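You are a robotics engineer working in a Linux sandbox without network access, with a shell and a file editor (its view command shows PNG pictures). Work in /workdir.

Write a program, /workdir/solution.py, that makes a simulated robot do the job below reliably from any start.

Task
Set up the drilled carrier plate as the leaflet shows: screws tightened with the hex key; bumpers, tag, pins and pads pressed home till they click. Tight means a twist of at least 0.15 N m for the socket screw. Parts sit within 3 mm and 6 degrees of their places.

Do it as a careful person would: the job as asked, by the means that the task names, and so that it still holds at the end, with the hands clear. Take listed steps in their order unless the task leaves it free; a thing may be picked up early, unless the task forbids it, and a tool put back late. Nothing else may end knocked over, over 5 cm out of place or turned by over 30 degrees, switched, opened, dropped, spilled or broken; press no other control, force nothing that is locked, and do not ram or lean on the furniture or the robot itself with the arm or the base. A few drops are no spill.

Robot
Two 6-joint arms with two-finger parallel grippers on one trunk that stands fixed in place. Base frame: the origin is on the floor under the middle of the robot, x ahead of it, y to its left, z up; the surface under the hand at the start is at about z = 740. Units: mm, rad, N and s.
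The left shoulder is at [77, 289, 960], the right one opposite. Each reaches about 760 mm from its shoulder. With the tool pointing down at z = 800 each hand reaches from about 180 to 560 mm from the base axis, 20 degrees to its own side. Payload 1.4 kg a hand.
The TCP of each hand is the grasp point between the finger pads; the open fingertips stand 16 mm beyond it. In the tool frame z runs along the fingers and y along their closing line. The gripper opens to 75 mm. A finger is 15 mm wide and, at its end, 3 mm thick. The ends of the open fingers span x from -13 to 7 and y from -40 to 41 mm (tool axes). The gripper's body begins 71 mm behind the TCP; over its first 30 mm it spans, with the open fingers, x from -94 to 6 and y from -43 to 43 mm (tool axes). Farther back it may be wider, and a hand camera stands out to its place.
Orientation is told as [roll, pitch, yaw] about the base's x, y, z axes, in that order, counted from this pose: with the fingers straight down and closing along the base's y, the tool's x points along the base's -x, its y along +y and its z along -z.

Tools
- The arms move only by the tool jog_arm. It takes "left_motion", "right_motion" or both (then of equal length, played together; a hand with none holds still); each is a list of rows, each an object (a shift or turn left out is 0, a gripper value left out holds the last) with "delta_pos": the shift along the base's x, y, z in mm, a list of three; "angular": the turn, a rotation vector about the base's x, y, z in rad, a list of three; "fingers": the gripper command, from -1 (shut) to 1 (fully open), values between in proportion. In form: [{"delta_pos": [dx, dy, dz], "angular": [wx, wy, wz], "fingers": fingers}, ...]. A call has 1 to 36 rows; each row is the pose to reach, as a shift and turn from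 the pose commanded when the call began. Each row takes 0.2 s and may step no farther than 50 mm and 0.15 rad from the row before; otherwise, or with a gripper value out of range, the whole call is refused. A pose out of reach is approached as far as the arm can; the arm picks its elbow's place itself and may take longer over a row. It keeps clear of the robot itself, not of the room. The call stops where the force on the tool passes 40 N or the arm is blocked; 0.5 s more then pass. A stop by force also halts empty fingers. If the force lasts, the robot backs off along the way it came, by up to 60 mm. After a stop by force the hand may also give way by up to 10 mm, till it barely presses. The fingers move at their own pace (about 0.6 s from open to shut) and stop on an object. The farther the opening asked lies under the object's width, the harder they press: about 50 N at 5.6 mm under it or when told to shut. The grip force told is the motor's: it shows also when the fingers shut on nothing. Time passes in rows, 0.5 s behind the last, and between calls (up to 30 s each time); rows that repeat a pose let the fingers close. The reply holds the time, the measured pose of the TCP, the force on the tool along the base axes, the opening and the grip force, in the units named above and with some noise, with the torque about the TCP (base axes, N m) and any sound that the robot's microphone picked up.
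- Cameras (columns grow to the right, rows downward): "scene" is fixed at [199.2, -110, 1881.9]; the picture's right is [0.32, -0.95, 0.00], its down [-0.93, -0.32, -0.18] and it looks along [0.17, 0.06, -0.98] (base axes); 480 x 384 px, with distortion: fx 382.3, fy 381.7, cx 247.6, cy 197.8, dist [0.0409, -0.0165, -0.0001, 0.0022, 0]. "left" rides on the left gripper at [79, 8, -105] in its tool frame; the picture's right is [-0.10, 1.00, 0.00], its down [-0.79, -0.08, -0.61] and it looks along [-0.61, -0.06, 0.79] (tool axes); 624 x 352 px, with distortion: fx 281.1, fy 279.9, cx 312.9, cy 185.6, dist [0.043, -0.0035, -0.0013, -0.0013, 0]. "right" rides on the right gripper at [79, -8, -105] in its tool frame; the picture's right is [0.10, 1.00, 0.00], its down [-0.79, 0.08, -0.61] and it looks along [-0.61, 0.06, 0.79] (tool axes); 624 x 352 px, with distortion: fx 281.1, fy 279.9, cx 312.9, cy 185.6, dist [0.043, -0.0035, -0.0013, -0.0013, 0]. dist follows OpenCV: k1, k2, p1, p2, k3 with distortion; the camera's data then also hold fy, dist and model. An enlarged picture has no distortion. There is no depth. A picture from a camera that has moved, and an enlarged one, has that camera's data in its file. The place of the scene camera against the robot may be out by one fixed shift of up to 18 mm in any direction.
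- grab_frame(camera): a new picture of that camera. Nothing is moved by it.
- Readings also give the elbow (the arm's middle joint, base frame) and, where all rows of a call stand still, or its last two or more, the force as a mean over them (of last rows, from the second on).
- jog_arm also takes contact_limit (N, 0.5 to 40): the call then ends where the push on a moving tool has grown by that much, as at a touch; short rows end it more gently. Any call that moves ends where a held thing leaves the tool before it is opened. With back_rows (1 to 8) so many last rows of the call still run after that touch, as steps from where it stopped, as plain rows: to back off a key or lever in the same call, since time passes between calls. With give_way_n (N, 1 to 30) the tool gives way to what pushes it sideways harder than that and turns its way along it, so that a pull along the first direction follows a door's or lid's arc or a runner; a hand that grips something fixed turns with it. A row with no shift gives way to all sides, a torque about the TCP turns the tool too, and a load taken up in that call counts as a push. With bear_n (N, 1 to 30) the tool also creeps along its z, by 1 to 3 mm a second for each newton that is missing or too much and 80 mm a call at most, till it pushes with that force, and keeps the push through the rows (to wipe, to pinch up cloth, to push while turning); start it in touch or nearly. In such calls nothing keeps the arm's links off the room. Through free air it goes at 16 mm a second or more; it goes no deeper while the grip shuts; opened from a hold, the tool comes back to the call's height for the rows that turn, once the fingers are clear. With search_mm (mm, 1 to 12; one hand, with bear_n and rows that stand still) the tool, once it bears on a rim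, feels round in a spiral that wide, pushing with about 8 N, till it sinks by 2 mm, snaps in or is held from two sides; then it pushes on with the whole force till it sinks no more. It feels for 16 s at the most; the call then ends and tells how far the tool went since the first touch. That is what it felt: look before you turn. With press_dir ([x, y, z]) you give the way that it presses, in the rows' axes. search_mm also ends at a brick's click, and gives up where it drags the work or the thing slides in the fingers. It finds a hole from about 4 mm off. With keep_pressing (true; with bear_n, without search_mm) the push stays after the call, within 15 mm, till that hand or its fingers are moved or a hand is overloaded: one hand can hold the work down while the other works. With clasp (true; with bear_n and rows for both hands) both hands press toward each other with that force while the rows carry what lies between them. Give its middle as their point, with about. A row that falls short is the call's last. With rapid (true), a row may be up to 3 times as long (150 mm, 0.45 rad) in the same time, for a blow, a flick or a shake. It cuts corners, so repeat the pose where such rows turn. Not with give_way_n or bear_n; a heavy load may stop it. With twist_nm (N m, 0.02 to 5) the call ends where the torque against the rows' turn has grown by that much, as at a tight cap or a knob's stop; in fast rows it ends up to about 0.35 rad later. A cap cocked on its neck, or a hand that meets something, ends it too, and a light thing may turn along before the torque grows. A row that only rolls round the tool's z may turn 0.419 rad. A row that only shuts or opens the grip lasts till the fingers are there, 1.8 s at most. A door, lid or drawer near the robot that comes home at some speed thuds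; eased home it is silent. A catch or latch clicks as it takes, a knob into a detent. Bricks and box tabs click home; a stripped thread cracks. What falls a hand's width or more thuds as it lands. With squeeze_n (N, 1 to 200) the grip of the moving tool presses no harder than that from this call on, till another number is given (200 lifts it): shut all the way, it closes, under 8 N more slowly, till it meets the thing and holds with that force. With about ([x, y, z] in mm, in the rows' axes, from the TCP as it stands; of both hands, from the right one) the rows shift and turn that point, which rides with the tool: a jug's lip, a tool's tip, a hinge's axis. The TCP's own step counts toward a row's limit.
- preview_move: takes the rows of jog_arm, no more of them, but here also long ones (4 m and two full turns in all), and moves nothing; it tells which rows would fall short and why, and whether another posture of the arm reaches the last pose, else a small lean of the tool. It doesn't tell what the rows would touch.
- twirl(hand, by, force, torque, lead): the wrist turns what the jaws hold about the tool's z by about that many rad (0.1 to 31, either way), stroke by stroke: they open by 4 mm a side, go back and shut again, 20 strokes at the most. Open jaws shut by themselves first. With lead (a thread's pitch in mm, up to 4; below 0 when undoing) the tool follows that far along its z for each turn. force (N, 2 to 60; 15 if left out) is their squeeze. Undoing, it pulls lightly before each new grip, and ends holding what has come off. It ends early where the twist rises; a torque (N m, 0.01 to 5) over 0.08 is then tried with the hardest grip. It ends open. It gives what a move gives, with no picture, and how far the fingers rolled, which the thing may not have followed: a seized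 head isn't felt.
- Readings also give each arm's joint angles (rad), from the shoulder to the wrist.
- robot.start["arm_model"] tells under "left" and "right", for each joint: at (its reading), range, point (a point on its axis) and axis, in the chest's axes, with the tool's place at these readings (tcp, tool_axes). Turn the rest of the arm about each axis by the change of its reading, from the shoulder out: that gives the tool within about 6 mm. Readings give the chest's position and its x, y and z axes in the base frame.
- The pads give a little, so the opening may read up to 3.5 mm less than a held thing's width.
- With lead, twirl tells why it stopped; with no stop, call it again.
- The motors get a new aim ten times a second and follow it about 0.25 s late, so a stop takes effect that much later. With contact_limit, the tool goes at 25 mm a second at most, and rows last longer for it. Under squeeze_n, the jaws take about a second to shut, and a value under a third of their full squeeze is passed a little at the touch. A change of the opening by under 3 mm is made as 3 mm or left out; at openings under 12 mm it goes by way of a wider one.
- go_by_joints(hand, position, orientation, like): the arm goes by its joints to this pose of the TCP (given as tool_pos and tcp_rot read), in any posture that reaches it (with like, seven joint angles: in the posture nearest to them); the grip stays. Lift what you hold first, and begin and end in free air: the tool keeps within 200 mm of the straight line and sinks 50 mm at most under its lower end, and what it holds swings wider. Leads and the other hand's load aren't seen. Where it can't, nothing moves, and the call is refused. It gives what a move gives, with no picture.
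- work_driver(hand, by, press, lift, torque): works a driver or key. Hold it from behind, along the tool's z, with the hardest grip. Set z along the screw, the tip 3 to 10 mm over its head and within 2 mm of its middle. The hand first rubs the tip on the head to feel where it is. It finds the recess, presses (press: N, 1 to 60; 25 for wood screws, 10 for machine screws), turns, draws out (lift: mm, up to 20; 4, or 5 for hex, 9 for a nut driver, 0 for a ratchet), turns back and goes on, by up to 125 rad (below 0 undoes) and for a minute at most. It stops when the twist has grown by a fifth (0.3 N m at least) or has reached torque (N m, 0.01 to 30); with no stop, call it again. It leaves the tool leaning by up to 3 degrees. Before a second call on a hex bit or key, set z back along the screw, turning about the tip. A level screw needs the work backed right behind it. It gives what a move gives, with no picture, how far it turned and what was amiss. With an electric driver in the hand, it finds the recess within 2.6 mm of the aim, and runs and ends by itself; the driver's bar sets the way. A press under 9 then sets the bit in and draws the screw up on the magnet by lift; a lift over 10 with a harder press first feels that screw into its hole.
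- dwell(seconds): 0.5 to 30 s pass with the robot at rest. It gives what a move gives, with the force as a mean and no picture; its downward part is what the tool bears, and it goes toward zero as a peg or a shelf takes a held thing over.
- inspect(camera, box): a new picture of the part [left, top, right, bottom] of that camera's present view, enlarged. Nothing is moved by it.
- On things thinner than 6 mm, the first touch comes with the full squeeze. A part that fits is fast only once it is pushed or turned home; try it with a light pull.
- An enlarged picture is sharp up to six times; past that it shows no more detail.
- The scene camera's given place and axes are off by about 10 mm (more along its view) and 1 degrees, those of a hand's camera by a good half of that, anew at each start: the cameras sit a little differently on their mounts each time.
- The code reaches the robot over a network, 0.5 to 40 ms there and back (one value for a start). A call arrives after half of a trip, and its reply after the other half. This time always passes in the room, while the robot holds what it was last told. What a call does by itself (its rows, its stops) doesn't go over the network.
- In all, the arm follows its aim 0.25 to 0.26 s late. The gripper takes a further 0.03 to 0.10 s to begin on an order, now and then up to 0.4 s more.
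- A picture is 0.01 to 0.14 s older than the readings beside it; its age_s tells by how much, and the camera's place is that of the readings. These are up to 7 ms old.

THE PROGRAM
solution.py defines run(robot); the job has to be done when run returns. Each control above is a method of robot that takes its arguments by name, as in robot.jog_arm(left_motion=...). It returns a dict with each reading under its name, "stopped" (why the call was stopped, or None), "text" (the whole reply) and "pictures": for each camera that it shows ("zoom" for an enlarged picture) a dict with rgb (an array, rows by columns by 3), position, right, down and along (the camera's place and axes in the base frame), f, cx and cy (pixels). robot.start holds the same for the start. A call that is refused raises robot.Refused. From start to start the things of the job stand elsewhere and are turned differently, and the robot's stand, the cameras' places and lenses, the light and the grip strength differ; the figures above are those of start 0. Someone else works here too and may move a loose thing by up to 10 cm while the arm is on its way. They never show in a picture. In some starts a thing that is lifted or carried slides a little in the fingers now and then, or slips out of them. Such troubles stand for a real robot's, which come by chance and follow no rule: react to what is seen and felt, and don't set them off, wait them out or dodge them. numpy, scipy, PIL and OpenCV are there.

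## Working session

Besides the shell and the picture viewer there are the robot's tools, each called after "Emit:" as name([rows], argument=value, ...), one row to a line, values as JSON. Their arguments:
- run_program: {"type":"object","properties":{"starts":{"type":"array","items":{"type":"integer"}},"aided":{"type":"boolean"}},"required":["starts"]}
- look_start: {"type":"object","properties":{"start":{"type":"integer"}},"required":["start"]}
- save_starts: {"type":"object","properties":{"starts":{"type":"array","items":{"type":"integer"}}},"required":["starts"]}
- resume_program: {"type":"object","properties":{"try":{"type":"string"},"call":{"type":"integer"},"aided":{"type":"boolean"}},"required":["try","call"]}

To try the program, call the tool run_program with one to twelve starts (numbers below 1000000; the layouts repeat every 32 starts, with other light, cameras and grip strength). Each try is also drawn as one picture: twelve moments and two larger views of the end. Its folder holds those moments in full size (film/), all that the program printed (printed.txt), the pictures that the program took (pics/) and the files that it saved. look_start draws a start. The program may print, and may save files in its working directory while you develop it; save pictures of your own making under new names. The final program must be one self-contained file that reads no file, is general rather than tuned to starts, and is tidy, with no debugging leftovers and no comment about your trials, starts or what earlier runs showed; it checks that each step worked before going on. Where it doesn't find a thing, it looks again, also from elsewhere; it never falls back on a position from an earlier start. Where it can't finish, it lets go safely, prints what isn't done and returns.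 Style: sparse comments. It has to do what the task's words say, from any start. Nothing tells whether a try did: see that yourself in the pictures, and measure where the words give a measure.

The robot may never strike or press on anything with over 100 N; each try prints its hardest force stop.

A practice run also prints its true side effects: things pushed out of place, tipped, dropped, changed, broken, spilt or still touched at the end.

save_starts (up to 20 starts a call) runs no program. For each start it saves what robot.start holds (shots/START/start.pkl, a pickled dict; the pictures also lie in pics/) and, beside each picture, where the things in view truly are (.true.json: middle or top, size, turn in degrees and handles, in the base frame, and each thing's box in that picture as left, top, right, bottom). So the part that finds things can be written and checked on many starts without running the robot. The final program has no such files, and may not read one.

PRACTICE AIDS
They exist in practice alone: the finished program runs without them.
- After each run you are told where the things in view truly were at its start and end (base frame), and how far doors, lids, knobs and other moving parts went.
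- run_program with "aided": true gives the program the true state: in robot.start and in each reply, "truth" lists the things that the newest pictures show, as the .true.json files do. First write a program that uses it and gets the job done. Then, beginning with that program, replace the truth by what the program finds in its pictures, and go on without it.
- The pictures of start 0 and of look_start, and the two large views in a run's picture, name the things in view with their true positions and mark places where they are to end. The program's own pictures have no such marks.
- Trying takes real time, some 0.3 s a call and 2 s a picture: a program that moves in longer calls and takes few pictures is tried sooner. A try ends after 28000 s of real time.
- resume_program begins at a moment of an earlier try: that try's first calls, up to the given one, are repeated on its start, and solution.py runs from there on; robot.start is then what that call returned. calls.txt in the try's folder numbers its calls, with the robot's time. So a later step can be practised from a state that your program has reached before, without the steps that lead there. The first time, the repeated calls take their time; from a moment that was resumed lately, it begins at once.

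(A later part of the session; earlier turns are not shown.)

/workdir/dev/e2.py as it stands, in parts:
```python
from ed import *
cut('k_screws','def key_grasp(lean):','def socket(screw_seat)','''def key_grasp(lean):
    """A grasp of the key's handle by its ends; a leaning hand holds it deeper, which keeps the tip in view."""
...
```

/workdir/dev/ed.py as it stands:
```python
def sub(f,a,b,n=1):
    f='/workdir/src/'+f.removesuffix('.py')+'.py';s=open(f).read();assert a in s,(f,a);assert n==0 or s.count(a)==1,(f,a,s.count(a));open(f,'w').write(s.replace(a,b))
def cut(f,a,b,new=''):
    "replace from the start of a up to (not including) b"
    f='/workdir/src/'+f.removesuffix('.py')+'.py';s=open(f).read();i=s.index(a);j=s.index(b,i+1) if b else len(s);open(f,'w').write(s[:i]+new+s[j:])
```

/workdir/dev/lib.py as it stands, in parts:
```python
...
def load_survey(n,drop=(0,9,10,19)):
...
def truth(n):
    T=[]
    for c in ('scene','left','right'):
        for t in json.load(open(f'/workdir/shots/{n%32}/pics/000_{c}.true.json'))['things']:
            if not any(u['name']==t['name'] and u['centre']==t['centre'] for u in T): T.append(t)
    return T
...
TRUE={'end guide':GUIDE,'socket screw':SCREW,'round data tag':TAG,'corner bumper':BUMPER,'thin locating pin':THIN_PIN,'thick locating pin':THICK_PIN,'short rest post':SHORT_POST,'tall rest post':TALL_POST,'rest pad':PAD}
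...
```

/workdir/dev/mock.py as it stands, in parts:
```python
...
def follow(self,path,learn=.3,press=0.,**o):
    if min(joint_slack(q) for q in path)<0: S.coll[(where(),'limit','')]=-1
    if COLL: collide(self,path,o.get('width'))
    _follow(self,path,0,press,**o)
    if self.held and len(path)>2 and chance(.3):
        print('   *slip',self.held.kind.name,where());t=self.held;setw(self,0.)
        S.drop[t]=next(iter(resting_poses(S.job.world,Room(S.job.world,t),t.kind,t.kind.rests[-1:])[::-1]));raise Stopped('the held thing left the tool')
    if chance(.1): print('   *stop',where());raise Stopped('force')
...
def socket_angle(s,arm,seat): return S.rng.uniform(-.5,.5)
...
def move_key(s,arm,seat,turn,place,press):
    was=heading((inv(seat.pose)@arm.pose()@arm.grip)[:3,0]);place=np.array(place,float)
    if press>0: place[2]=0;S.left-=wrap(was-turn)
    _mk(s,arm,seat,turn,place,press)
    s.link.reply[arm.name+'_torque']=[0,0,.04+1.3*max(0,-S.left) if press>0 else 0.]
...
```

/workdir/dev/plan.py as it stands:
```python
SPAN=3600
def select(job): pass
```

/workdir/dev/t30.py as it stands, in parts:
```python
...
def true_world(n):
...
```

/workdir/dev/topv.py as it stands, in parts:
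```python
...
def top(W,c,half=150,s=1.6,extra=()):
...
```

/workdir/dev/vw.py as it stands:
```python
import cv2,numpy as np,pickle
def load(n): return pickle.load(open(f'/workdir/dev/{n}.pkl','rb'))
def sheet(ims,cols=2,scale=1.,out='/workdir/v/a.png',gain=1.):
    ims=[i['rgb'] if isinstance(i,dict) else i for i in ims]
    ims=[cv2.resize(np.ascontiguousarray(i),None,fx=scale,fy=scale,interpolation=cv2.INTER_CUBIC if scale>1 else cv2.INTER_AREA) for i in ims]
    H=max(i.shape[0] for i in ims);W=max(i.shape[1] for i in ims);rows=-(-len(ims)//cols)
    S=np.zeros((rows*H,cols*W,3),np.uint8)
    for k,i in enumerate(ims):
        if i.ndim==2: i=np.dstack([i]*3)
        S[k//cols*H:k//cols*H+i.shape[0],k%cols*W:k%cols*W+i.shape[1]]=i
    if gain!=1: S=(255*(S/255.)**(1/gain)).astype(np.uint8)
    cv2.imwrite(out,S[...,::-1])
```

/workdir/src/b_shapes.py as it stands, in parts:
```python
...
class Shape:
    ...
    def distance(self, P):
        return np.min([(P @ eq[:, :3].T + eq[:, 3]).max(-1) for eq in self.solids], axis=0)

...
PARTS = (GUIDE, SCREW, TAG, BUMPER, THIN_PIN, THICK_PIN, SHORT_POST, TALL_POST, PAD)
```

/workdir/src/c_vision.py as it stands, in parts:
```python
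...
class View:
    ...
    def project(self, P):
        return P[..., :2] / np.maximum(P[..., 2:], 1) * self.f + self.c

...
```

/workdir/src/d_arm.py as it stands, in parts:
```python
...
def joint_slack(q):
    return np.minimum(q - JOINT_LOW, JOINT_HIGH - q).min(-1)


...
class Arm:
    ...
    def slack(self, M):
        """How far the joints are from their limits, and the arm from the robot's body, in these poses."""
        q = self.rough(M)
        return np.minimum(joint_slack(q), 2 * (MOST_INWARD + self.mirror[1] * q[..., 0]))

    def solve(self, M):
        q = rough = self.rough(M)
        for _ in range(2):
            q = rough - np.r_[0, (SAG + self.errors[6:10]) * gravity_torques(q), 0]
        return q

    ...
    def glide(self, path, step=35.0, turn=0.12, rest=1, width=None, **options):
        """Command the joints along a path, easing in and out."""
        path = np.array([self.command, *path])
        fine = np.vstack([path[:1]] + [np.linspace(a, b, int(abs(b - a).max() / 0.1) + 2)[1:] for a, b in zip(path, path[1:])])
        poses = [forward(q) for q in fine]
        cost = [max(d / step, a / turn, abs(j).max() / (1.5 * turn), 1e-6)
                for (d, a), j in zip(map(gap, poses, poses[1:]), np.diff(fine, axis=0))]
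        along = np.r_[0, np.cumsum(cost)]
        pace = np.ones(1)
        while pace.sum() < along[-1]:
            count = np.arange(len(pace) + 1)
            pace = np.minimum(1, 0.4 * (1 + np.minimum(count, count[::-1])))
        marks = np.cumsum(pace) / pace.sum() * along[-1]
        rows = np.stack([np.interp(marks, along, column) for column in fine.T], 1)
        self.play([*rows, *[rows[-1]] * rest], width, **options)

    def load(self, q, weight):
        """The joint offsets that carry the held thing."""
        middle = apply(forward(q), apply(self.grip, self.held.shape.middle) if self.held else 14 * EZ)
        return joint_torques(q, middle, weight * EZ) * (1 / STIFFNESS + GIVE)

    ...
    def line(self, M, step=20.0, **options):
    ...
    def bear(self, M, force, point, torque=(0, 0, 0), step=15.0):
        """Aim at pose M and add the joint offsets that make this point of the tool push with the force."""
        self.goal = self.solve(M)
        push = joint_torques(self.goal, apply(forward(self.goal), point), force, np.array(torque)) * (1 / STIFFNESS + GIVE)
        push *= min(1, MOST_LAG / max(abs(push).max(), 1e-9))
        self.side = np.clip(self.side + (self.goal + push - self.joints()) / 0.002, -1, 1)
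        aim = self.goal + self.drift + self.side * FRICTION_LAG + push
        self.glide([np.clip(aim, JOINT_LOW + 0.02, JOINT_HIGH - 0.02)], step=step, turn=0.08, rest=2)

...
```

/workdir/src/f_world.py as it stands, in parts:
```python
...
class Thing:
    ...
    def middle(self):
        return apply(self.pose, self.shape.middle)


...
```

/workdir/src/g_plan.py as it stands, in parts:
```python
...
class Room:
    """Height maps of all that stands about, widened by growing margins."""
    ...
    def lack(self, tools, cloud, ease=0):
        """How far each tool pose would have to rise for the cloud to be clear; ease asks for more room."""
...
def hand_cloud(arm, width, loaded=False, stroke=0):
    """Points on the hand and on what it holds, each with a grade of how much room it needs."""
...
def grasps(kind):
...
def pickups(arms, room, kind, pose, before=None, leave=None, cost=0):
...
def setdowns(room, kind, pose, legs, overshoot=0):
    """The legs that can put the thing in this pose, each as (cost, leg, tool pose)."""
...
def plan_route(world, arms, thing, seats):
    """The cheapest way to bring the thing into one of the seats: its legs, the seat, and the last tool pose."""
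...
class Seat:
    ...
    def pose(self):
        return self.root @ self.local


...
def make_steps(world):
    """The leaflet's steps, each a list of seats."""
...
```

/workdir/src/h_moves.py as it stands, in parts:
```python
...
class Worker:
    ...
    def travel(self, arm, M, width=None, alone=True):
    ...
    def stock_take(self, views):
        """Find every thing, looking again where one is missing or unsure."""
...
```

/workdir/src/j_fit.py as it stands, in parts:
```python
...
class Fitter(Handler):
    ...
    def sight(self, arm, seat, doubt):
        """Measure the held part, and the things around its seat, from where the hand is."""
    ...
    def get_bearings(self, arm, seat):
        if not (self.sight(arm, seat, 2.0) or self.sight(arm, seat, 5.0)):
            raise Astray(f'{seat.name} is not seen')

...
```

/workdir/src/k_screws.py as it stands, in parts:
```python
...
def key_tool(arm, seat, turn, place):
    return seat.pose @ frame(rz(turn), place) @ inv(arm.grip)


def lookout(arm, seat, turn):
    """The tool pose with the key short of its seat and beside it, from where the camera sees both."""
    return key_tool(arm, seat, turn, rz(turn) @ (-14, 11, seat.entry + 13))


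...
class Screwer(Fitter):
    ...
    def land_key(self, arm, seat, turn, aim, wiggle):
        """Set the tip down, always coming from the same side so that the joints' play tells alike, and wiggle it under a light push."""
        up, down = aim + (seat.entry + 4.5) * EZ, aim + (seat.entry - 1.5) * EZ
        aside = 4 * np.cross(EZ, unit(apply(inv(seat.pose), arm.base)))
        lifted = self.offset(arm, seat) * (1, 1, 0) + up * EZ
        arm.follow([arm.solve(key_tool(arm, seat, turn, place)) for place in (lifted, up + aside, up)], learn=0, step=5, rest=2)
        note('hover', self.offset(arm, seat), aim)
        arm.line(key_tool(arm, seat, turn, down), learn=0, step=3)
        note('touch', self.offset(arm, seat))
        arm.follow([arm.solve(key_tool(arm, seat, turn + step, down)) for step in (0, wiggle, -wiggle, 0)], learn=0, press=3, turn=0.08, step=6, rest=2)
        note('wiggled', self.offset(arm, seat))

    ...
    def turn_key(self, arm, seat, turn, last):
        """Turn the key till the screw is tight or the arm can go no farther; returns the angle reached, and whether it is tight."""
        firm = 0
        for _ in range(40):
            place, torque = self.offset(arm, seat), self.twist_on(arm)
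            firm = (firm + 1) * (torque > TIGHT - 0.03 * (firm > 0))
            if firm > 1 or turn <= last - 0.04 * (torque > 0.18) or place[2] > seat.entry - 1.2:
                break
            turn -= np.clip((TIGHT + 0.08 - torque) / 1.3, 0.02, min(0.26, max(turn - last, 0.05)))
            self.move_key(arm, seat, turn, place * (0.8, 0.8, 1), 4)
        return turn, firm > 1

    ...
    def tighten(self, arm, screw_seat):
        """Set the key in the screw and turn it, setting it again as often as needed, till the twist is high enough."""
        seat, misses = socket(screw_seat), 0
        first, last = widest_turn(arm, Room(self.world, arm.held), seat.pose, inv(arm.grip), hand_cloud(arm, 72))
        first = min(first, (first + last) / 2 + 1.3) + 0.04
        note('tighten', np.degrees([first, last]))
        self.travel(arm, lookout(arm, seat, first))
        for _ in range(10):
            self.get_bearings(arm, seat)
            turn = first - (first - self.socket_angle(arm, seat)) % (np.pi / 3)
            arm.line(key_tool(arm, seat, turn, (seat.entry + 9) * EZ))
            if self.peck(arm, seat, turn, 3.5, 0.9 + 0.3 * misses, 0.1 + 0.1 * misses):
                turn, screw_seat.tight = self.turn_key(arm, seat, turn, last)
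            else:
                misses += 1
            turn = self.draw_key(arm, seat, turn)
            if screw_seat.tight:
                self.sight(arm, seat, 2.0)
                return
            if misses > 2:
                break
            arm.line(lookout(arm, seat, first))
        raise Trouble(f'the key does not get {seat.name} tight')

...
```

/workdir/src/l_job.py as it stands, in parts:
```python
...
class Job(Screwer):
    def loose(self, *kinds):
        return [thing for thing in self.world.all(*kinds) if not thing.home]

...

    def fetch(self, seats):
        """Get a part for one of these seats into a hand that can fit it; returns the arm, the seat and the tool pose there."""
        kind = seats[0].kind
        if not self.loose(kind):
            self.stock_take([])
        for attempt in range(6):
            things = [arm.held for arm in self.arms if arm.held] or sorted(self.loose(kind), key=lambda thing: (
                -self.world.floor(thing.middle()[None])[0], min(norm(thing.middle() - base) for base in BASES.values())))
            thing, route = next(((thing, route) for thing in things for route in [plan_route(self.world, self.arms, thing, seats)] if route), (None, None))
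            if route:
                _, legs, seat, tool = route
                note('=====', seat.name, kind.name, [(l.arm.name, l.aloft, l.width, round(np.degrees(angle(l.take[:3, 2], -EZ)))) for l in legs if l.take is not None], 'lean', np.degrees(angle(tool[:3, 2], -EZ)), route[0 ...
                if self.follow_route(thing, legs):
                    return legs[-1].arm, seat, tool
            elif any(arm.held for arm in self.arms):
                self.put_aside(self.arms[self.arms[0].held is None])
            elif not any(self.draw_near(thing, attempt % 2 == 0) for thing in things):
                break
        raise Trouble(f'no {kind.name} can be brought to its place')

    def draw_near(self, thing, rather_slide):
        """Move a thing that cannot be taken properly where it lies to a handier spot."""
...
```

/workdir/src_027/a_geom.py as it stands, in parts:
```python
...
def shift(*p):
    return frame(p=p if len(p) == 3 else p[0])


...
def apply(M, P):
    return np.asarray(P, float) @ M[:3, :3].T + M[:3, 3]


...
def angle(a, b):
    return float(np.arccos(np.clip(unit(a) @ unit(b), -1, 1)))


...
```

```bash
cd /workdir/dev; export OMP_NUM_THREADS=1 OPENBLAS_NUM_THREADS=1
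python - <<'E'
from ed import *
sub('d_arm','''        path = np.array([self.command, *path])
''','''        path = np.array([self.command, *np.clip(path, JOINT_LOW + 0.015, JOINT_HIGH - 0.015)])
''')
sub('d_arm','''        aim = self.goal + self.drift + self.side * FRICTION_LAG + push
        self.glide([np.clip(aim, JOINT_LOW + 0.02, JOINT_HIGH - 0.02)], step=step, turn=0.08, rest=2)''','''        self.glide([self.goal + self.drift + self.side * FRICTION_LAG + push], step=step, turn=0.08, rest=2)''')
sub('k_screws','''        arm.follow([arm.solve(key_tool(arm, seat, turn + step, down)) for step in (0, wiggle, -wiggle, 0)], learn=0, press=3, turn=0.08, step=6, rest=2)
''','''        path = [arm.solve(key_tool(arm, seat, turn + step * wiggle, down)) for step in (0, 0.5, 1, -0.5, -1, 0)]
        arm.follow([q for i, q in enumerate(path) if i % 5 == 0 or joint_slack(q) > 0.02], learn=0, press=3, turn=0.08, step=6, rest=2)
''')
sub('k_screws','''            turn -= np.clip((TIGHT + 0.08 - torque) / 1.3, 0.02, min(0.26, max(turn - last, 0.05)))
            self.move_key(''','''            step = np.clip((TIGHT + 0.08 - torque) / 1.3, 0.02, min(0.26, max(turn - last, 0.05)))
            if arm.slack(key_tool(arm, seat, turn - step, place)) < 0.02:
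                break
            turn -= step
            self.move_key(''')
sub('k_screws','''        self.travel(arm, lookout(arm, seat, first))
        for _ in range(10):
            self.get_bearings(arm, seat)
            turn = first - (first - self.socket_angle(arm, seat)) % (np.pi / 3)
            arm.line(key_tool(arm, seat, turn, (seat.entry + 9) * EZ))
''','''        watch = max(np.linspace(first, last, 13), key=lambda turn: min(arm.slack(lookout(arm, seat, turn)), 0.2))
        self.travel(arm, lookout(arm, seat, watch))
        for _ in range(10):
            self.get_bearings(arm, seat)
            turn = first - (first - self.socket_angle(arm, seat)) % (np.pi / 3)
            arm.line(key_tool(arm, seat, turn, (seat.entry + 9) * EZ))
            if abs(turn - watch) > 0.3:
                self.sight(arm, seat, 1.5)
''')
sub('k_screws','arm.line(lookout(arm, seat, first))','arm.line(lookout(arm, seat, watch))')
E
(timeout 570 python mock.py -c 1 11 2 3 9 10 12 13 > /tmp/ma.txt 2>&1 &  timeout 570 python mock.py -c 16 26 24 8 14 15 17 18 > /tmp/mb.txt 2>&1; wait); cat /tmp/ma.txt /tmp/mb.txt | cut -c1-260
```

```text
--- 1 [508. -43.]
The plate is set up.
    sim 1033s calls 499 pics 238 cpu 64s hex key:>53=6 bumper:_r45>45=4 black post:_l45>45=6
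--- 11 [551.  47.]
The plate is set up.
    sim 1243s calls 591 pics 274 cpu 61s end guide:_r50_r30>30=9 screw:_l7^r81>30=8 screw:_l7^r89>50=13 hex key:>45=4 DRAG bumper [ -0. -47.   0.] bumper:_r53>0=102 pad:_r50_l30>30=9
    COLL ('stroke<run_down<tighten_screws<run', 'screw', 'hand') -0.7
    COLL ('drag<draw_near<fetch<fit_one<run', 'bumper', 'hand') -8.0
--- 2 [503.  45.]
The plate is set up.
    sim 1078s calls 528 pics 251 cpu 55s 
--- 3 [502.  12.]
The plate is set up.
    sim 1043s calls 511 pics 244 cpu 56s screw:_l38>45=5 screw:_r38>45=5 hex key:>45=3 bumper:_r45>45=5 black post:_r55>55=8
--- 9 [404.  50.]
The plate is set up.
    sim 1066s calls 513 pics 244 cpu 52s screw:_l38>45=6 tag:_l2>0=102
--- 10 [392.  94.]
The plate is set up.
    sim 1085s calls 530 pics 258 cpu 53s screw:_l3>0=101 screw:_r22^l55>0=10 gold post:_l30^r83>0=8
    COLL ('travel<stand_key<return_key<tighten_screws<run', 'limit', '') -1
--- 12 [439.   7.]
The plate is set up.
    sim 1051s calls 515 pics 248 cpu 44s screw:_l33>50=7 screw:_l23^r48>30=8
--- 13 [490.  61.]
The plate is set up.
    sim 1080s calls 527 pics 251 cpu 51s screw:_l36>45=5 screw:_l17^r39>0=10
--- 16 [506.  99.]
The plate is set up.
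    sim 1213s calls 570 pics 268 cpu 65s DRAG end guide [-39. -94.   0.] screw:_l38>45=5 screw:_l7^r89>50=14 hex key:>45=3 pad:_r54>0=102 pad:_l45>45=5 DRAG pad [-94.  39.   0.]
    COLL ('drag<draw_near<fetch<fit_one<run', 'end guide', 'hand') -8.0
    COLL ('drag<draw_near<fetch<fit_one<run', 'pad', 'hand') -5.7
--- 26 [491.  59.]
The plate is set up.
    sim 1122s calls 539 pics 256 cpu 59s DRAG end guide [-72. -72.   0.] screw:_l38>45=6 thick pin:_l33>0=101
    COLL ('drag<draw_near<fetch<fit_one<run', 'end guide', 'hand') -8.0
--- 24 [503.  89.]
The plate is set up.
    sim 1055s calls 521 pics 246 cpu 55s screw:_l28>55=7 hex key:>45=3
--- 8 [547. 103.]
The plate is set up.
    sim 1113s calls 555 pics 258 cpu 58s end guide:_r55_r15>15=9 screw:_l38>45=7 screw:_l22^r45>60=15 hex key:>45=3 bumper:_r45>45=5 black post:_l55>55=8
    COLL ('stroke<run_down<tighten_screws<run', 'screw', 'hand') -1.1
--- 14 [491.  51.]
The plate is set up.
    sim 1072s calls 517 pics 250 cpu 54s screw:_l38>45=6 screw:_l32^r45^l64>30=16 bumper:_r45>45=4 pad:_r45>45=5
--- 15 [494. 109.]
The plate is set up.
    sim 1160s calls 556 pics 262 cpu 53s screw:_l22^r42>50=13 pad:_r45>45=5 DRAG pad [ 18. -43.   0.]
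    COLL ('drag<draw_near<fetch<fit_one<run', 'pad', 'hand') -6.5
--- 17 [507.  27.]
The plate is set up.
    sim 1055s calls 517 pics 245 cpu 49s screw:_r38>45=6 screw:_l37^r46>38=13 pad:_r45>45=5
--- 18 [406. 152.]
The plate is set up.
    sim 1042s calls 510 pics 248 cpu 46s screw:_l8^r45^l80>0=12 screw:_l38>45=6
```

```bash
cd /workdir; python - <<'E'
import re,glob,collections
for d in sorted(glob.glob('runs/027*'))+sorted(glob.glob('runs/025*'))+sorted(glob.glob('runs/022*')):
    w=collections.Counter();n=collections.Counter();c=0;t=0
    for l in open(d+'/log.txt'):
        m=re.match(r'(\d+) (\w+) ([\d.]+|None) w([\d.]+) c(\d+)',l)
        if m: w[m[2]]+=float(m[4]);n[m[2]]+=1;c=m[5];t=m[3] if m[3]!='None' else t
    print(d,t,'cpu',c,{k:(n[k],round(w[k])) for k in w})
E
```

```text
runs/027_start65 3559.0 cpu 377 {'jog_arm': (1456, 6774), 'dwell': (15, 30), 'grab_frame': (381, 366), 'inspect': (279, 231)}
runs/027_start67 3117.8 cpu 191 {'jog_arm': (1416, 7863), 'dwell': (12, 19), 'grab_frame': (234, 221), 'inspect': (214, 170)}
runs/027_start68 1705.5 cpu 152 {'jog_arm': (795, 4305), 'dwell': (2, 6), 'grab_frame': (125, 182), 'inspect': (188, 190)}
runs/027_start73 3601.3 cpu 321 {'jog_arm': (1319, 5691), 'dwell': (36, 73), 'grab_frame': (374, 369), 'inspect': (230, 199)}
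runs/027_start74 1640.8 cpu 128 {'jog_arm': (761, 3668), 'dwell': (7, 15), 'grab_frame': (130, 182), 'inspect': (200, 221)}
runs/027_start75 1797.6 cpu 160 {'jog_arm': (817, 4207), 'dwell': (8, 14), 'grab_frame': (133, 186), 'inspect': (191, 199)}
runs/027_start78 1897.7 cpu 163 {'jog_arm': (906, 4631), 'dwell': (5, 13), 'grab_frame': (152, 222), 'inspect': (216, 230)}
runs/027_start80 2431.0 cpu 207 {'jog_arm': (1142, 5910), 'dwell': (8, 15), 'grab_frame': (175, 208), 'inspect': (246, 224)}
runs/027_start85 1612.8 cpu 140 {'jog_arm': (725, 3679), 'dwell': (2, 4), 'grab_frame': (119, 182), 'inspect': (185, 204)}
runs/027_start90 2816.9 cpu 201 {'jog_arm': (1430, 7165), 'dwell': (17, 35), 'grab_frame': (227, 251), 'inspect': (267, 233)}
runs/027_start92 2181.5 cpu 218 {'jog_arm': (975, 4897), 'dwell': (6, 13), 'grab_frame': (188, 238), 'inspect': (219, 212)}
runs/027_start94 2227.6 cpu 139 {'jog_arm': (1103, 5611), 'dwell': (4, 9), 'grab_frame': (149, 193), 'inspect': (217, 197)}
runs/025_start0 809.9 cpu 9 {'jog_arm': (72, 653), 'grab_frame': (2, 2), 'inspect': (19, 13)}
runs/022_start0 496.1 cpu 111 {'jog_arm': (184, 988), 'dwell': (2, 4), 'grab_frame': (59, 65), 'inspect': (54, 44)}
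runs/022_start8 214.9 cpu 66 {'jog_arm': (59, 315), 'dwell': (2, 3), 'grab_frame': (40, 45), 'inspect': (9, 9)}
```

```bash
cd /workdir/dev; export OMP_NUM_THREADS=1 OPENBLAS_NUM_THREADS=1
python - <<'E'
from ed import *
sub('k_screws','''    return key_tool(arm, seat, turn, rz(turn) @ (-14, 11, seat.entry + 13))
''','''    return max((key_tool(arm, seat, turn, rz(turn) @ (-short, aside, seat.entry + 13)) for short, aside in ((14, 11), (14, -11), (0, 11), (0, -11))),
               key=lambda M: min(arm.slack(M), 0.08))
''')
E
(timeout 570 python mock.py 10 19 20 21 22 23 25 27 > /tmp/ma.txt 2>&1 &  timeout 570 python mock.py 28 29 30 31 0 4 5 6 7 > /tmp/mb.txt 2>&1; wait); cat /tmp/ma.txt /tmp/mb.txt | cut -c1-260
```

```text
--- 10 [392.  94.]
The plate is set up.
    sim 1084s calls 530 pics 258 cpu 29s screw:_l3>0=101 screw:_r22^l55>0=10 gold post:_l30^r83>0=8
--- 19 [436. 104.]
The plate is set up.
    sim 1049s calls 514 pics 243 cpu 23s screw:_l38>45=6 screw:_l8^r51>15=9
--- 20 [451. 107.]
no end guide can be brought to its place
no end guide can be brought to its place
no end guide can be brought to its place
no end guide can be brought to its place
no end guide can be brought to its place
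Not done: end guide at left, screw at left.
    sim 1733s calls 779 pics 415 cpu 120s end guide:_r45>0=101 end guide:_r8>0=100 end guide:_r3>0=100 end guide:_r3>0=100 end guide:_r3>0=100 end guide:_r3>0=100 end guide:_r3>0=100 end guide:_r3>0=100 end guide:_r3>0=100 end guide:_r3>0=100 end guide:_r3>0=1
--- 21 [508.  41.]
The plate is set up.
    sim 1128s calls 541 pics 260 cpu 25s thick pin:_l44>0=103
--- 22 [502.  55.]
The plate is set up.
    sim 1093s calls 533 pics 255 cpu 22s screw:_l23>60=9 bumper:_l45>45=6
--- 23 [502.   9.]
The plate is set up.
    sim 1102s calls 536 pics 256 cpu 23s screw:_l17^r56>38=13 hex key:>45=3 gold post:_l45>45=5
--- 25 [439.  58.]
The plate is set up.
    sim 1103s calls 533 pics 259 cpu 22s end guide:_r45>45=5 screw:_l7^r77>38=9 thick pin:_l15^r66^l80>0=11 black post:_l45^r68^l65>0=13
--- 27 [395. 152.]
The plate is set up.
    sim 1039s calls 510 pics 248 cpu 17s screw:_l7^r89>50=14
--- 28 [446.  -1.]
The plate is set up.
    sim 1048s calls 509 pics 245 cpu 30s screw:_r36>45=5 screw:_l21^r48>30=9
--- 29 [387.  54.]
The plate is set up.
    sim 1057s calls 517 pics 250 cpu 21s screw:_l6^r81>30=9
--- 30 [448.  45.]
The plate is set up.
    sim 1099s calls 534 pics 257 cpu 29s screw:_l7^r77>38=10 thick pin:_l35>55=7
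--- 31 [457.  53.]
The plate is set up.
    sim 1091s calls 536 pics 256 cpu 24s screw:_l38>45=5
--- 0 [457.  40.]
The plate is set up.
    sim 1077s calls 525 pics 252 cpu 20s screw:_l8^r43>38=9
--- 4 [458.   5.]
The plate is set up.
    sim 1070s calls 520 pics 252 cpu 27s screw:_l38>45=7 screw:_l8>0=101
--- 5 [544. 103.]
The plate is set up.
    sim 1103s calls 536 pics 254 cpu 21s screw:_l38>45=6 screw:_l37^r54^l80>0=13 bumper:_l45>45=6
--- 6 [399.  95.]
The plate is set up.
    sim 1025s calls 501 pics 242 cpu 20s screw:_r38>45=6 screw:_l25^r45^l65>0=13
--- 7 [505. 139.]
The plate is set up.
    sim 1102s calls 541 pics 258 cpu 24s screw:_l7^r81>30=10 screw:_l17^r82>60=19 hex key:>45=3 bumper:_r45>45=5
```

```bash
cd /workdir/dev; export OMP_NUM_THREADS=1 OPENBLAS_NUM_THREADS=1
cat > t96.py <<'E'
from t70 import *
W,arms=true_world(20);seats=make_steps(W)[0]
print([(t.kind.name,t.middle().round()) for t in W.all(GUIDE)])
for t in W.all(GUIDE):
    room=Room(W,t)
    for s in seats:
        for arm in arms:
            own=[Leg(arm,o.grasp,o.width,o.cost) for o in grasps(GUIDE)]+[Leg(arm,np.diag([-1,-1,1,1])@o.grasp+np.outer([16*(o.width==50),0,0,0],[0,0,0,1]),o.width,o.cost) for o in grasps(GUIDE)]
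            r=setdowns(room,GUIDE,s.pose,own,2.5)
            print(s.name,arm.name,len(r),[(round(c,1),l.width,round(np.degrees(angle(T[:3,2],-EZ))),l.grasp[:3,3].round().tolist()) for c,l,T in r[:3]])
        print(' route',plan_route(W,arms,t,[s]) is not None)
sheet([top(W,np.array([450,200,768.]))],1,1)
E
python t96.py; timeout 300 python mock.py -v 20 | grep "=====" | head -8
```

```text
[('end guide', array([ 667., -145.,  749.])), ('end guide', array([ 542., -158.,  749.]))]
left left 0 []
left right 0 []
 route False
right left 10 [(np.float64(0.8), 50, 15, [5.0, 0.0, 22.0]), (np.float64(0.8), 50, 15, [5.0, 0.0, 25.0]), (np.float64(0.9), 50, 30, [3.0, 0.0, 21.0])]
right right 15 [(np.float64(0.8), 50, 15, [11.0, 0.0, 22.0]), (np.float64(0.8), 50, 15, [11.0, 0.0, 25.0]), (np.float64(0.9), 50, 30, [13.0, 0.0, 21.0])]
 route True
left left 0 []
left right 0 []
 route False
right left 10 [(np.float64(0.8), 50, 15, [5.0, 0.0, 22.0]), (np.float64(0.8), 50, 15, [5.0, 0.0, 25.0]), (np.float64(0.9), 50, 30, [3.0, 0.0, 21.0])]
right right 15 [(np.float64(0.8), 50, 15, [11.0, 0.0, 22.0]), (np.float64(0.8), 50, 15, [11.0, 0.0, 25.0]), (np.float64(0.9), 50, 30, [13.0, 0.0, 21.0])]
 route True
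===== right end guide [('right', False, 50, 15)] lean 15.0 1.08 t 0.0
===== rough end guide [('right', False, 53, 45)] lean 0 101.4 t 21.3
===== rough end guide [('right', False, 51, 8)] lean 0 100.32 t 48.3
===== rough end guide [('right', False, 42, 3)] lean 0 100.42 t 72.3
===== rough end guide [('right', False, 51, 3)] lean 0 100.42 t 104.2
===== rough end guide [('right', False, 43, 3)] lean 0 100.42 t 142.0
===== rough end guide [('right', False, 52, 3)] lean 0 100.42 t 178.1
===== rough end guide [('right', False, 42, 3)] lean 0 100.42 t 216.8
```

View /workdir/v/a.png

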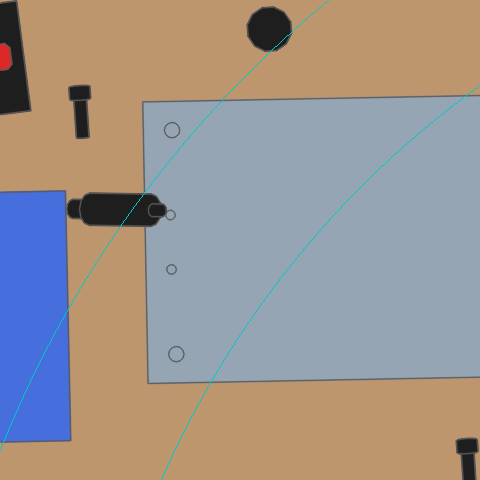

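```bash
cd /workdir/dev; export OMP_NUM_THREADS=1 OPENBLAS_NUM_THREADS=1; diff ../src_027/g_plan.py ../src/g_plan.py | head -30; cat > t97.py <<'E'
from t70 import *
W,arms=true_world(20);s=make_steps(W)[0][0];t=W.all(GUIDE)[0];room=Room(W,t);arm=arms[0]
print([(o.kind.name,apply(inv(s.pose),o.middle()).round()) for o in W.things if norm((o.middle()-s.pose[:3,3])[:2])<150], s.pose[:3,3])
own=[o.grasp for o in grasps(GUIDE)];ws=[o.width for o in grasps(GUIDE)]
for g,w in zip(own,ws):
  for fl in (0,1):
    if fl: g=np.diag([-1,-1,1,1])@g+np.outer([16*(w==50),0,0,0],[0,0,0,1])
    T=shift(0,0,-2.5)@s.pose@g
    if arm.slack(T)>0.05:
        cl=hand_cloud(arm,w+7,stroke=7);l=room.lack(T[None],cl)[0]
        P=apply(T,cl[0]);ls=[room.lack(T[None],(cl[0][i:i+1],cl[1][i:i+1]))[0] for i in range(len(P))] if l<6 else [0]
        print(w,fl,round(np.degrees(angle(T[:3,2],-EZ))),g[:3,3].round(),'slack',arm.slack(T).round(2),'lack',round(l,1),cl[0][np.argmax(ls)] if l<6 else '')
E
python t97.py
```

```text
53c53,55
<     return np.float32(np.vstack([fine[(fine[:, 2] > -25) | (fine[:, 0] > 20)], coarse[(coarse[:, 2] <= -25) & (coarse[:, 0] <= 20)]]))
---
>     backs = np.linspace([(6, 3, 16), (0, 3, 16), (-6.5, 3, 16)], [(7, 8, -14), (-12, 8, -14), (-32, 8, -14)], 7).reshape(-1, 3)
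>     return np.float32(np.vstack([fine[(fine[:, 2] > -25) | (fine[:, 0] > 20)], coarse[(coarse[:, 2] <= -25) & (coarse[:, 0] <= 20)],
>                                  backs, backs * (1, -1, 1)]))
75,76c77,78
<     slack = joint_slack(arm.rough(tools))
<     return np.where((slack > 0.13) & (joint_slack(arm.rough(shift(0, 0, 30) @ tools)) > 0.05), 4 * np.maximum(0.42 - slack, 0), np.inf)
---
>     slack = arm.slack(tools)
>     return np.where((slack > 0.13) & (arm.slack(shift(0, 0, 30) @ tools) > 0.05), 4 * np.maximum(0.42 - slack, 0), np.inf)
140c142
<             found.append(Leg(None, grasp, width, 2 * end_on + 0.12 * max(0, 14 - touch) * kind.round + 0.015 * abs(height - kind.shape.middle[2]) +
---
>             found.append(Leg(None, grasp, width, 3 * end_on + 0.12 * max(0, 14 - touch) * kind.round + 0.015 * abs(height - kind.shape.middle[2]) +
213,214c215,216
<     """How to slide a flat thing, under the shut fingertips, to where it can be gripped: the arm, its pose on the thing, and the shift."""
<     kind, room, rng, count, options = thing.kind, Room(world, thing), np.random.default_rng(0), 3000, []
---
>     """How the shut fingertips, behind a flat thing or on it, can slide it to where it can be gripped: the arm, its pose, and the shift."""
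>     kind, room, rng, count, options = thing.kind, Room(world, thing), np.random.default_rng(0), 5000, []
225c227
<             if min(norm((top + move - arm.base)[:2]) for arm in arms) < 665:
---
>             if min(norm((top + move - arm.base)[:2]) for arm in arms) < 690:
227,243c229,247
<                 options += [(max(costs) + length / 40, move)] * bool(np.isfinite(max(costs)))
<     for _, move in sorted(options, key=lambda option: option[0])[:6]:
<         found = []
[('black post', array([ 45., -21.,  -1.])), ('bumper', array([ -52., -132.,  -19.])), ('screw', array([ 67., -82., -22.]))] [449.13 231.42 768.  ]
50 0 75 [18.  0.  8.] slack 0.22 lack 87.1 
50 0 60 [17.  0. 10.] slack 0.55 lack 103.2 
50 0 45 [15.  0. 12.] slack 0.77 lack 67.0 
50 1 45 [ 1.  0. 12.] slack 0.29 lack 24.7 
50 0 30 [13.  0. 14.] slack 0.68 lack 27.8 
50 1 30 [ 3.  0. 14.] slack 0.52 lack 24.9 
50 0 15 [11.  0. 15.] slack 0.56 lack 25.6 
50 1 15 [ 5.  0. 15.] slack 0.69 lack 24.8 
50 0 0 [ 8.  0. 15.] slack 0.45 lack 26.6 
50 1 0 [ 8.  0. 15.] slack 0.75 lack 24.1 
50 0 15 [ 5.  0. 15.] slack 0.33 lack 24.7 
50 1 15 [11.  0. 15.] slack 0.64 lack 25.5 
50 0 30 [ 3.  0. 14.] slack 0.18 lack 24.6 
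50 1 30 [13.  0. 14.] slack 0.53 lack 20.7 
50 1 45 [15.  0. 12.] slack 0.38 lack 22.1 
50 1 60 [17.  0. 10.] slack 0.17 lack 17.1 
50 0 38 [ 2.  0. 13.] slack 0.08 lack 23.4 
50 1 38 [14.  0. 13.] slack 0.46 lack 21.4 
50 1 50 [16.  0. 11.] slack 0.32 lack 22.5 
50 1 55 [16.  0. 11.] slack 0.25 lack 22.8 
50 0 75 [18.  0. 10.] slack 0.22 lack 84.6 
50 0 60 [17.  0. 12.] slack 0.55 lack 100.7 
50 0 45 [15.  0. 15.] slack 0.77 lack 64.5 
50 1 45 [ 1.  0. 15.] slack 0.29 lack 22.2 
50 0 30 [13.  0. 16.] slack 0.68 lack 25.3 
50 1 30 [ 3.  0. 16.] slack 0.52 lack 22.4 
50 0 15 [11.  0. 17.] slack 0.56 lack 23.1 
50 1 15 [ 5.  0. 17.] slack 0.68 lack 22.3 
50 0 0 [ 8.  0. 18.] slack 0.45 lack 24.1 
50 1 0 [ 8.  0. 18.] slack 0.75 lack 21.6 
50 0 15 [ 5.  0. 17.] slack 0.33 lack 22.2 
50 1 15 [11.  0. 17.] slack 0.64 lack 23.0 
50 0 30 [ 3.  0. 16.] slack 0.18 lack 22.1 
50 1 30 [13.  0. 16.] slack 0.53 lack 18.2 
50 1 45 [15.  0. 15.] slack 0.38 lack 19.6 
50 1 60 [17.  0. 12.] slack 0.17 lack 14.6 
50 0 38 [ 2.  0. 15.] slack 0.08 lack 20.9 
50 1 38 [14.  0. 15.] slack 0.46 lack 18.9 
50 1 50 [16.  0. 14.] slack 0.32 lack 20.0 
50 1 55 [16.  0. 13.] slack 0.25 lack 20.3 
50 0 75 [18.  0. 13.] slack 0.21 lack 82.1 
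50 0 60 [17.  0. 15.] slack 0.55 lack 98.2 
50 0 45 [15.  0. 17.] slack 0.77 lack 62.0 
50 1 45 [ 1.  0. 17.] slack 0.28 lack 19.7 
50 0 30 [13.  0. 19.] slack 0.68 lack 22.8 
50 1 30 [ 3.  0. 19.] slack 0.51 lack 19.9 
50 0 15 [11.  0. 20.] slack 0.56 lack 20.6 
50 1 15 [ 5.  0. 20.] slack 0.67 lack 19.8 
50 0 0 [ 8.  0. 20.] slack 0.45 lack 21.6 
50 1 0 [ 8.  0. 20.] slack 0.75 lack 19.1 
50 0 15 [ 5.  0. 20.] slack 0.33 lack 19.7 
50 1 15 [11.  0. 20.] slack 0.64 lack 20.5 
50 0 30 [ 3.  0. 19.] slack 0.18 lack 19.6 
50 1 30 [13.  0. 19.] slack 0.53 lack 15.7 
50 1 45 [15.  0. 17.] slack 0.38 lack 17.1 
50 1 60 [17.  0. 15.] slack 0.16 lack 12.1 
50 0 38 [ 2.  0. 18.] slack 0.08 lack 18.4 
50 1 38 [14.  0. 18.] slack 0.45 lack 16.4 
50 1 50 [16.  0. 16.] slack 0.32 lack 17.5 
50 1 55 [16.  0. 16.] slack 0.25 lack 17.8 
50 0 75 [18.  0. 15.] slack 0.21 lack 79.6 
50 0 60 [17.  0. 18.] slack 0.55 lack 95.7 
50 0 45 [15.  0. 20.] slack 0.77 lack 59.5 
50 1 45 [ 1.  0. 20.] slack 0.28 lack 17.2 
50 0 30 [13.  0. 21.] slack 0.68 lack 20.3 
50 1 30 [ 3.  0. 21.] slack 0.51 lack 17.4 
50 0 15 [11.  0. 22.] slack 0.56 lack 18.1 
50 1 15 [ 5.  0. 22.] slack 0.66 lack 17.3 
50 0 0 [ 8.  0. 22.] slack 0.45 lack 19.1 
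50 1 0 [ 8.  0. 22.] slack 0.75 lack 16.6 
50 0 15 [ 5.  0. 22.] slack 0.33 lack 17.2 
50 1 15 [11.  0. 22.] slack 0.64 lack 18.0 
50 0 30 [ 3.  0. 21.] slack 0.18 lack 17.1 
50 1 30 [13.  0. 21.] slack 0.53 lack 13.2 
50 1 45 [15.  0. 20.] slack 0.38 lack 14.6 
50 1 60 [17.  0. 18.] slack 0.16 lack 9.6 
50 0 38 [ 2.  0. 20.] slack 0.08 lack 15.9 
50 1 38 [14.  0. 20.] slack 0.45 lack 13.9 
50 1 50 [16.  0. 19.] slack 0.32 lack 15.0 
50 1 55 [16.  0. 18.] slack 0.25 lack 15.3 
50 0 75 [18.  0. 18.] slack 0.21 lack 77.1 
50 0 60 [17.  0. 20.] slack 0.55 lack 93.2 
50 0 45 [15.  0. 22.] slack 0.76 lack 57.0 
50 1 45 [ 1.  0. 22.] slack 0.27 lack 14.7 
50 0 30 [13.  0. 24.] slack 0.68 lack 17.8 
50 1 30 [ 3.  0. 24.] slack 0.5 lack 14.9 
50 0 15 [11.  0. 25.] slack 0.56 lack 15.6 
50 1 15 [ 5.  0. 25.] slack 0.66 lack 14.8 
50 0 0 [ 8.  0. 25.] slack 0.45 lack 16.6 
50 1 0 [ 8.  0. 25.] slack 0.75 lack 14.1 
50 0 15 [ 5.  0. 25.] slack 0.33 lack 14.7 
50 1 15 [11.  0. 25.] slack 0.64 lack 15.5 
50 0 30 [ 3.  0. 24.] slack 0.18 lack 14.6 
50 1 30 [13.  0. 24.] slack 0.53 lack 10.7 
50 1 45 [15.  0. 22.] slack 0.38 lack 12.1 
50 1 60 [17.  0. 20.] slack 0.16 lack 7.1 
50 0 38 [ 2.  0. 23.] slack 0.08 lack 13.4 
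50 1 38 [14.  0. 23.] slack 0.45 lack 11.4 
50 1 50 [16.  0. 21.] slack 0.32 lack 12.5 
50 1 55 [16.  0. 21.] slack 0.25 lack 12.8 
42 1 15 [-0. -3. 17.] slack 0.24 lack 19.9 
42 1 0 [ 0.  0. 17.] slack 0.69 lack 17.1 
42 1 15 [ 0.  3. 17.] slack 1.11 lack 16.0 
42 1 30 [ 0.  5. 16.] slack 0.89 lack 13.8 
42 1 45 [ 0.  7. 14.] slack 0.61 lack 11.5 
42 1 60 [ 0.  9. 12.] slack 0.41 lack 9.2 
42 1 38 [ 0.  6. 15.] slack 0.73 lack 12.6 
42 1 50 [ 0.  8. 14.] slack 0.54 lack 10.7 
42 1 55 [ 0.  8. 13.] slack 0.47 lack 10.0 
42 1 15 [-0. -3. 18.] slack 0.24 lack 18.4 
42 1 15 [ 0.  3. 18.] slack 1.1 lack 14.5 
42 1 30 [ 0.  5. 17.] slack 0.89 lack 12.3 
42 1 45 [ 0.  7. 16.] slack 0.61 lack 10.0 
42 1 60 [ 0.  9. 14.] slack 0.41 lack 7.7 
42 1 38 [ 0.  6. 17.] slack 0.74 lack 11.1 
42 1 50 [ 0.  8. 15.] slack 0.54 lack 9.2 
42 1 55 [ 0.  8. 15.] slack 0.47 lack 8.5 
42 1 30 [ 0.  5. 19.] slack 0.89 lack 10.9 
42 1 45 [ 0.  7. 17.] slack 0.62 lack 8.6 
42 1 60 [ 0.  9. 15.] slack 0.41 lack 6.3 
42 1 38 [ 0.  6. 18.] slack 0.74 lack 9.7 
42 1 50 [ 0.  8. 17.] slack 0.54 lack 7.8 
42 1 55 [ 0.  8. 16.] slack 0.47 lack 7.1 
```

```bash
cd /workdir/dev; export OMP_NUM_THREADS=1 OPENBLAS_NUM_THREADS=1; python - <<'E'
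from lib import *
for t in truth(20):
    if 'post' in TRUE[t['name']].name: print(t['name'],t['centre'],t['tilt'],t['yaw'],t.get('size'))
print([(k,p[:3,3].round(),p[:3,2].round(2)) for k,p in pickle.load(open('sv/things20.pkl','rb')) if 'black' in k])
arms,views,d=load_survey(20);spot=np.array([470,275,765.]);ims=[]
for v in sorted(views,key=lambda v:norm(v.pose[:3,3]-spot)):
    uv=v.project(apply(inv(v.pose),spot[None]))[0]
    if apply(inv(v.pose),spot)[2]>0 and 70<uv[0]<550 and 60<uv[1]<290 and len(ims)<4:
        ims.append(cv2.resize((255*(v.rgb/255.)**.7).astype('u1')[int(uv[1])-60:int(uv[1])+60,int(uv[0])-70:int(uv[0])+70],None,fx=2.5,fy=2.5,interpolation=cv2.INTER_CUBIC))
sheet(ims,4,1)
E
grep -n "survey\|=====" ../runs/026_start52/printed.txt ../runs/026_start52/log.txt | head -8 | cut -c1-250
```

```text
tall rest post [293.0, 468.0, 776.0] 0 -164.0 [20.0, 20.0, 73.0]
tall rest post [471.0, 269.0, 767.0] 51 -73.0 [20.0, 20.0, 73.0]
short rest post [294.0, 395.0, 766.0] 0 -165.0 [20.0, 20.0, 53.0]
short rest post [403.0, 487.0, 766.0] 0 -31.0 [20.0, 20.0, 53.0]
[('black post', array([470., 306., 744.]), array([-0.01, -0.78,  0.63])), ('black post', array([288., 473., 739.]), array([-0., -0.,  1.]))]
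../runs/026_start52/printed.txt:1:survey t 192 []
../runs/026_start52/log.txt:96:CK survey call 95 t 192.3 cpu 55
../runs/026_start52/log.txt:97:===== tag tag [('left', False, 28, 0)] lean 0.0 1.06 t 192.3
../runs/026_start52/log.txt:156:===== corner 4 bumper [('right', False, 28, 0)] lean 0.0 0.08 t 222.5
../runs/026_start52/log.txt:210:===== corner 2 bumper [('right', False, 28, 30)] lean 30.0 1.36 t 253.2
../runs/026_start52/log.txt:279:===== corner 1 bumper [('left', False, 28, 15)] lean 15.0 0.83 t 289.5
../runs/026_start52/log.txt:301:===== corner 1 bumper [] lean 14.23 0.11 t 309.4
../runs/026_start52/log.txt:367:===== corner 3 bumper [('left', False, 28, 0)] lean 0.0 0.08 t 350.5
```

View /workdir/v/a.png

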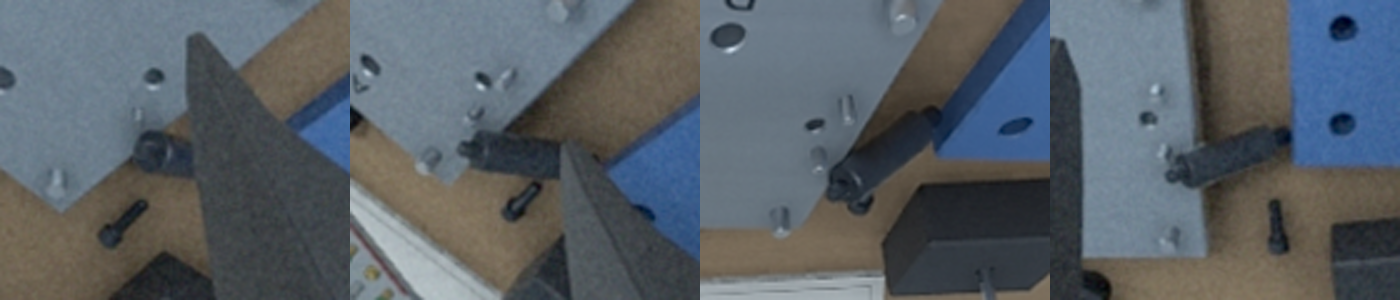

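```bash
cd /workdir/dev; export OMP_NUM_THREADS=1 OPENBLAS_NUM_THREADS=1
python - <<'E'
from ed import *
sub('l_job','''    def fetch(self, seats):''','''    def clear_way(self, seat):
        """Move off a loose thing that lies on this seat or leaves the hands no room there."""
        others = [thing for thing in self.loose(*PARTS) if thing.kind is not seat.kind]
        gaps = [thing.shape.distance(apply(inv(thing.pose) @ seat.pose, seat.kind.cloud)).min() for thing in others]
        nearest = min(gaps, default=99)
        if nearest < 2 or nearest < 45 and not pickups(self.arms, Room(self.world, *self.loose(seat.kind)), seat.kind, seat.pose):
            self.draw_near(others[int(np.argmin(gaps))], False)

    def fetch(self, seats):''')
sub('l_job','''            self.stock_take([])
        for attempt in range(6):''','''            self.stock_take([])
        for seat in seats:
            if not any(arm.held for arm in self.arms):
                self.clear_way(seat)
        for attempt in range(6):''')
E
grep -n "def distance" -A12 ../src/b_shapes.py; grep -n "class Kind" -A25 ../src/b_shapes.py; timeout 570 python mock.py -c 20 | cut -c1-300
```

```text
136:    def distance(self, P):
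137-        return np.min([(P @ eq[:, :3].T + eq[:, 3]).max(-1) for eq in self.solids], axis=0)
138-
139-    def surface(self, gap):
140-        """The corners, and points about so far apart on the faces."""
141-        found = []
142-        for points in self.hulls:
143-            for corners in points[ConvexHull(points).simplices]:
144-                n = int(2 * np.ptp(corners, axis=0).max() / gap) + 1
145-                found.append(np.array([(i, j, n - i - j) for i in range(n + 1) for j in range(n + 1 - i)]) @ corners / n)
146-        found = np.vstack(found)
147-        found = found[self.distance(found) > -0.5]
148-        return np.vstack([*self.hulls, found[np.unique(found // gap, axis=0, return_index=True)[1]]])
284:class Kind:
285-    """A sort of thing. It may be found at the tilts in rests and laid down at those in lies; stub is how deep it can stand in a hole."""
286-
287-    def __init__(self, name, colour, count, shape, rests=(0,), stub=0, round=True, weight=0.1, lies=()):
288-        self.name, self.colour, self.count, self.shape, self.painted = name, colour, count, shape, shape
289-        self.rests, self.stub, self.round, self.weight = np.radians(rests), stub, round, weight
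290-        self.lies, self.corners = np.radians(lies or rests), np.vstack(shape.hulls)
291-        self.height = self.corners[:, 2].max()
292-
293-    @functools.cached_property
294-    def cloud(self):
295-        return self.shape.surface(8)
296-
297-
298-RACK_HOLES = [(x, y, r) for x, r in ((-52.3, 4.5), (0, 7), (52.3, 6.8)) for y in (-54.2, 0, 54.2)]
299-KEY_LENGTH = 102.0
300-LEAFLET = Kind('leaflet', 'pale', 1, Shape().add_block([(x, y, z) for y in (-212, 212) for x, z in ((-90, 0), (90, 0), (48, 258))], 8), round=False)
301-TRAY = Kind('tray', 'pale', 1, Shape().add_block(box(-70.7, 70.7, -120.5, 120.5, 0, 9), 5), round=False)
302-RACK = Kind('rack', 'blue', 1, make_rack(), round=False)
303-BLOCK = Kind('key block', 'black', 1, make_block(), round=False)
304-KEY = Kind('hex key', 'red', 1, add_handle(make_shaft(KEY_LENGTH - 22)), (0, 86), 35, round=False, weight=0.5)
305-KEY.painted, KEY_TIP = add_handle(Shape()), make_shaft(12)
306-GUIDE = Kind('end guide', 'orange', 2, make_guide(), (0, 90, 180), round=False, weight=0.4)
307-SCREW = Kind('screw', 'black', 2, make_part([(3.2, 0), (3.9, 0.8), (3.9, 25), (6.5, 25), (6.5, 32.6), (6.1, 33)], (33, 3.8, 0.5, 0)),
308-             (83, 0, 180), 13, lies=(83, 180))
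309-TAG = Kind('tag', 'brass', 1, make_part([(3, 0), (4, 1), (4, 10), (14, 10), (14, 21), (12, 23)], (23, 8, 1, 1), (23, 6, 1, -1)),
--- 20 [451. 107.]
The plate is set up.
    sim 1108s calls 532 pics 259 cpu 49s black post:_l7>0=100 screw:_l9^r51>15=8 screw:_l17^r45^l80>0=13 thick pin:_l15^r45^l80>0=13
```

```bash
cd /workdir; printf 'SPAN=2300\ndef select(job): pass\n' > dev/plan.py; rm -rf src_028; cp -r src src_028; df -h /workdir | tail -1; du -sh runs
```

```text
/dev/vda        252G   14G   68G  17% /
5.9G	runs
```

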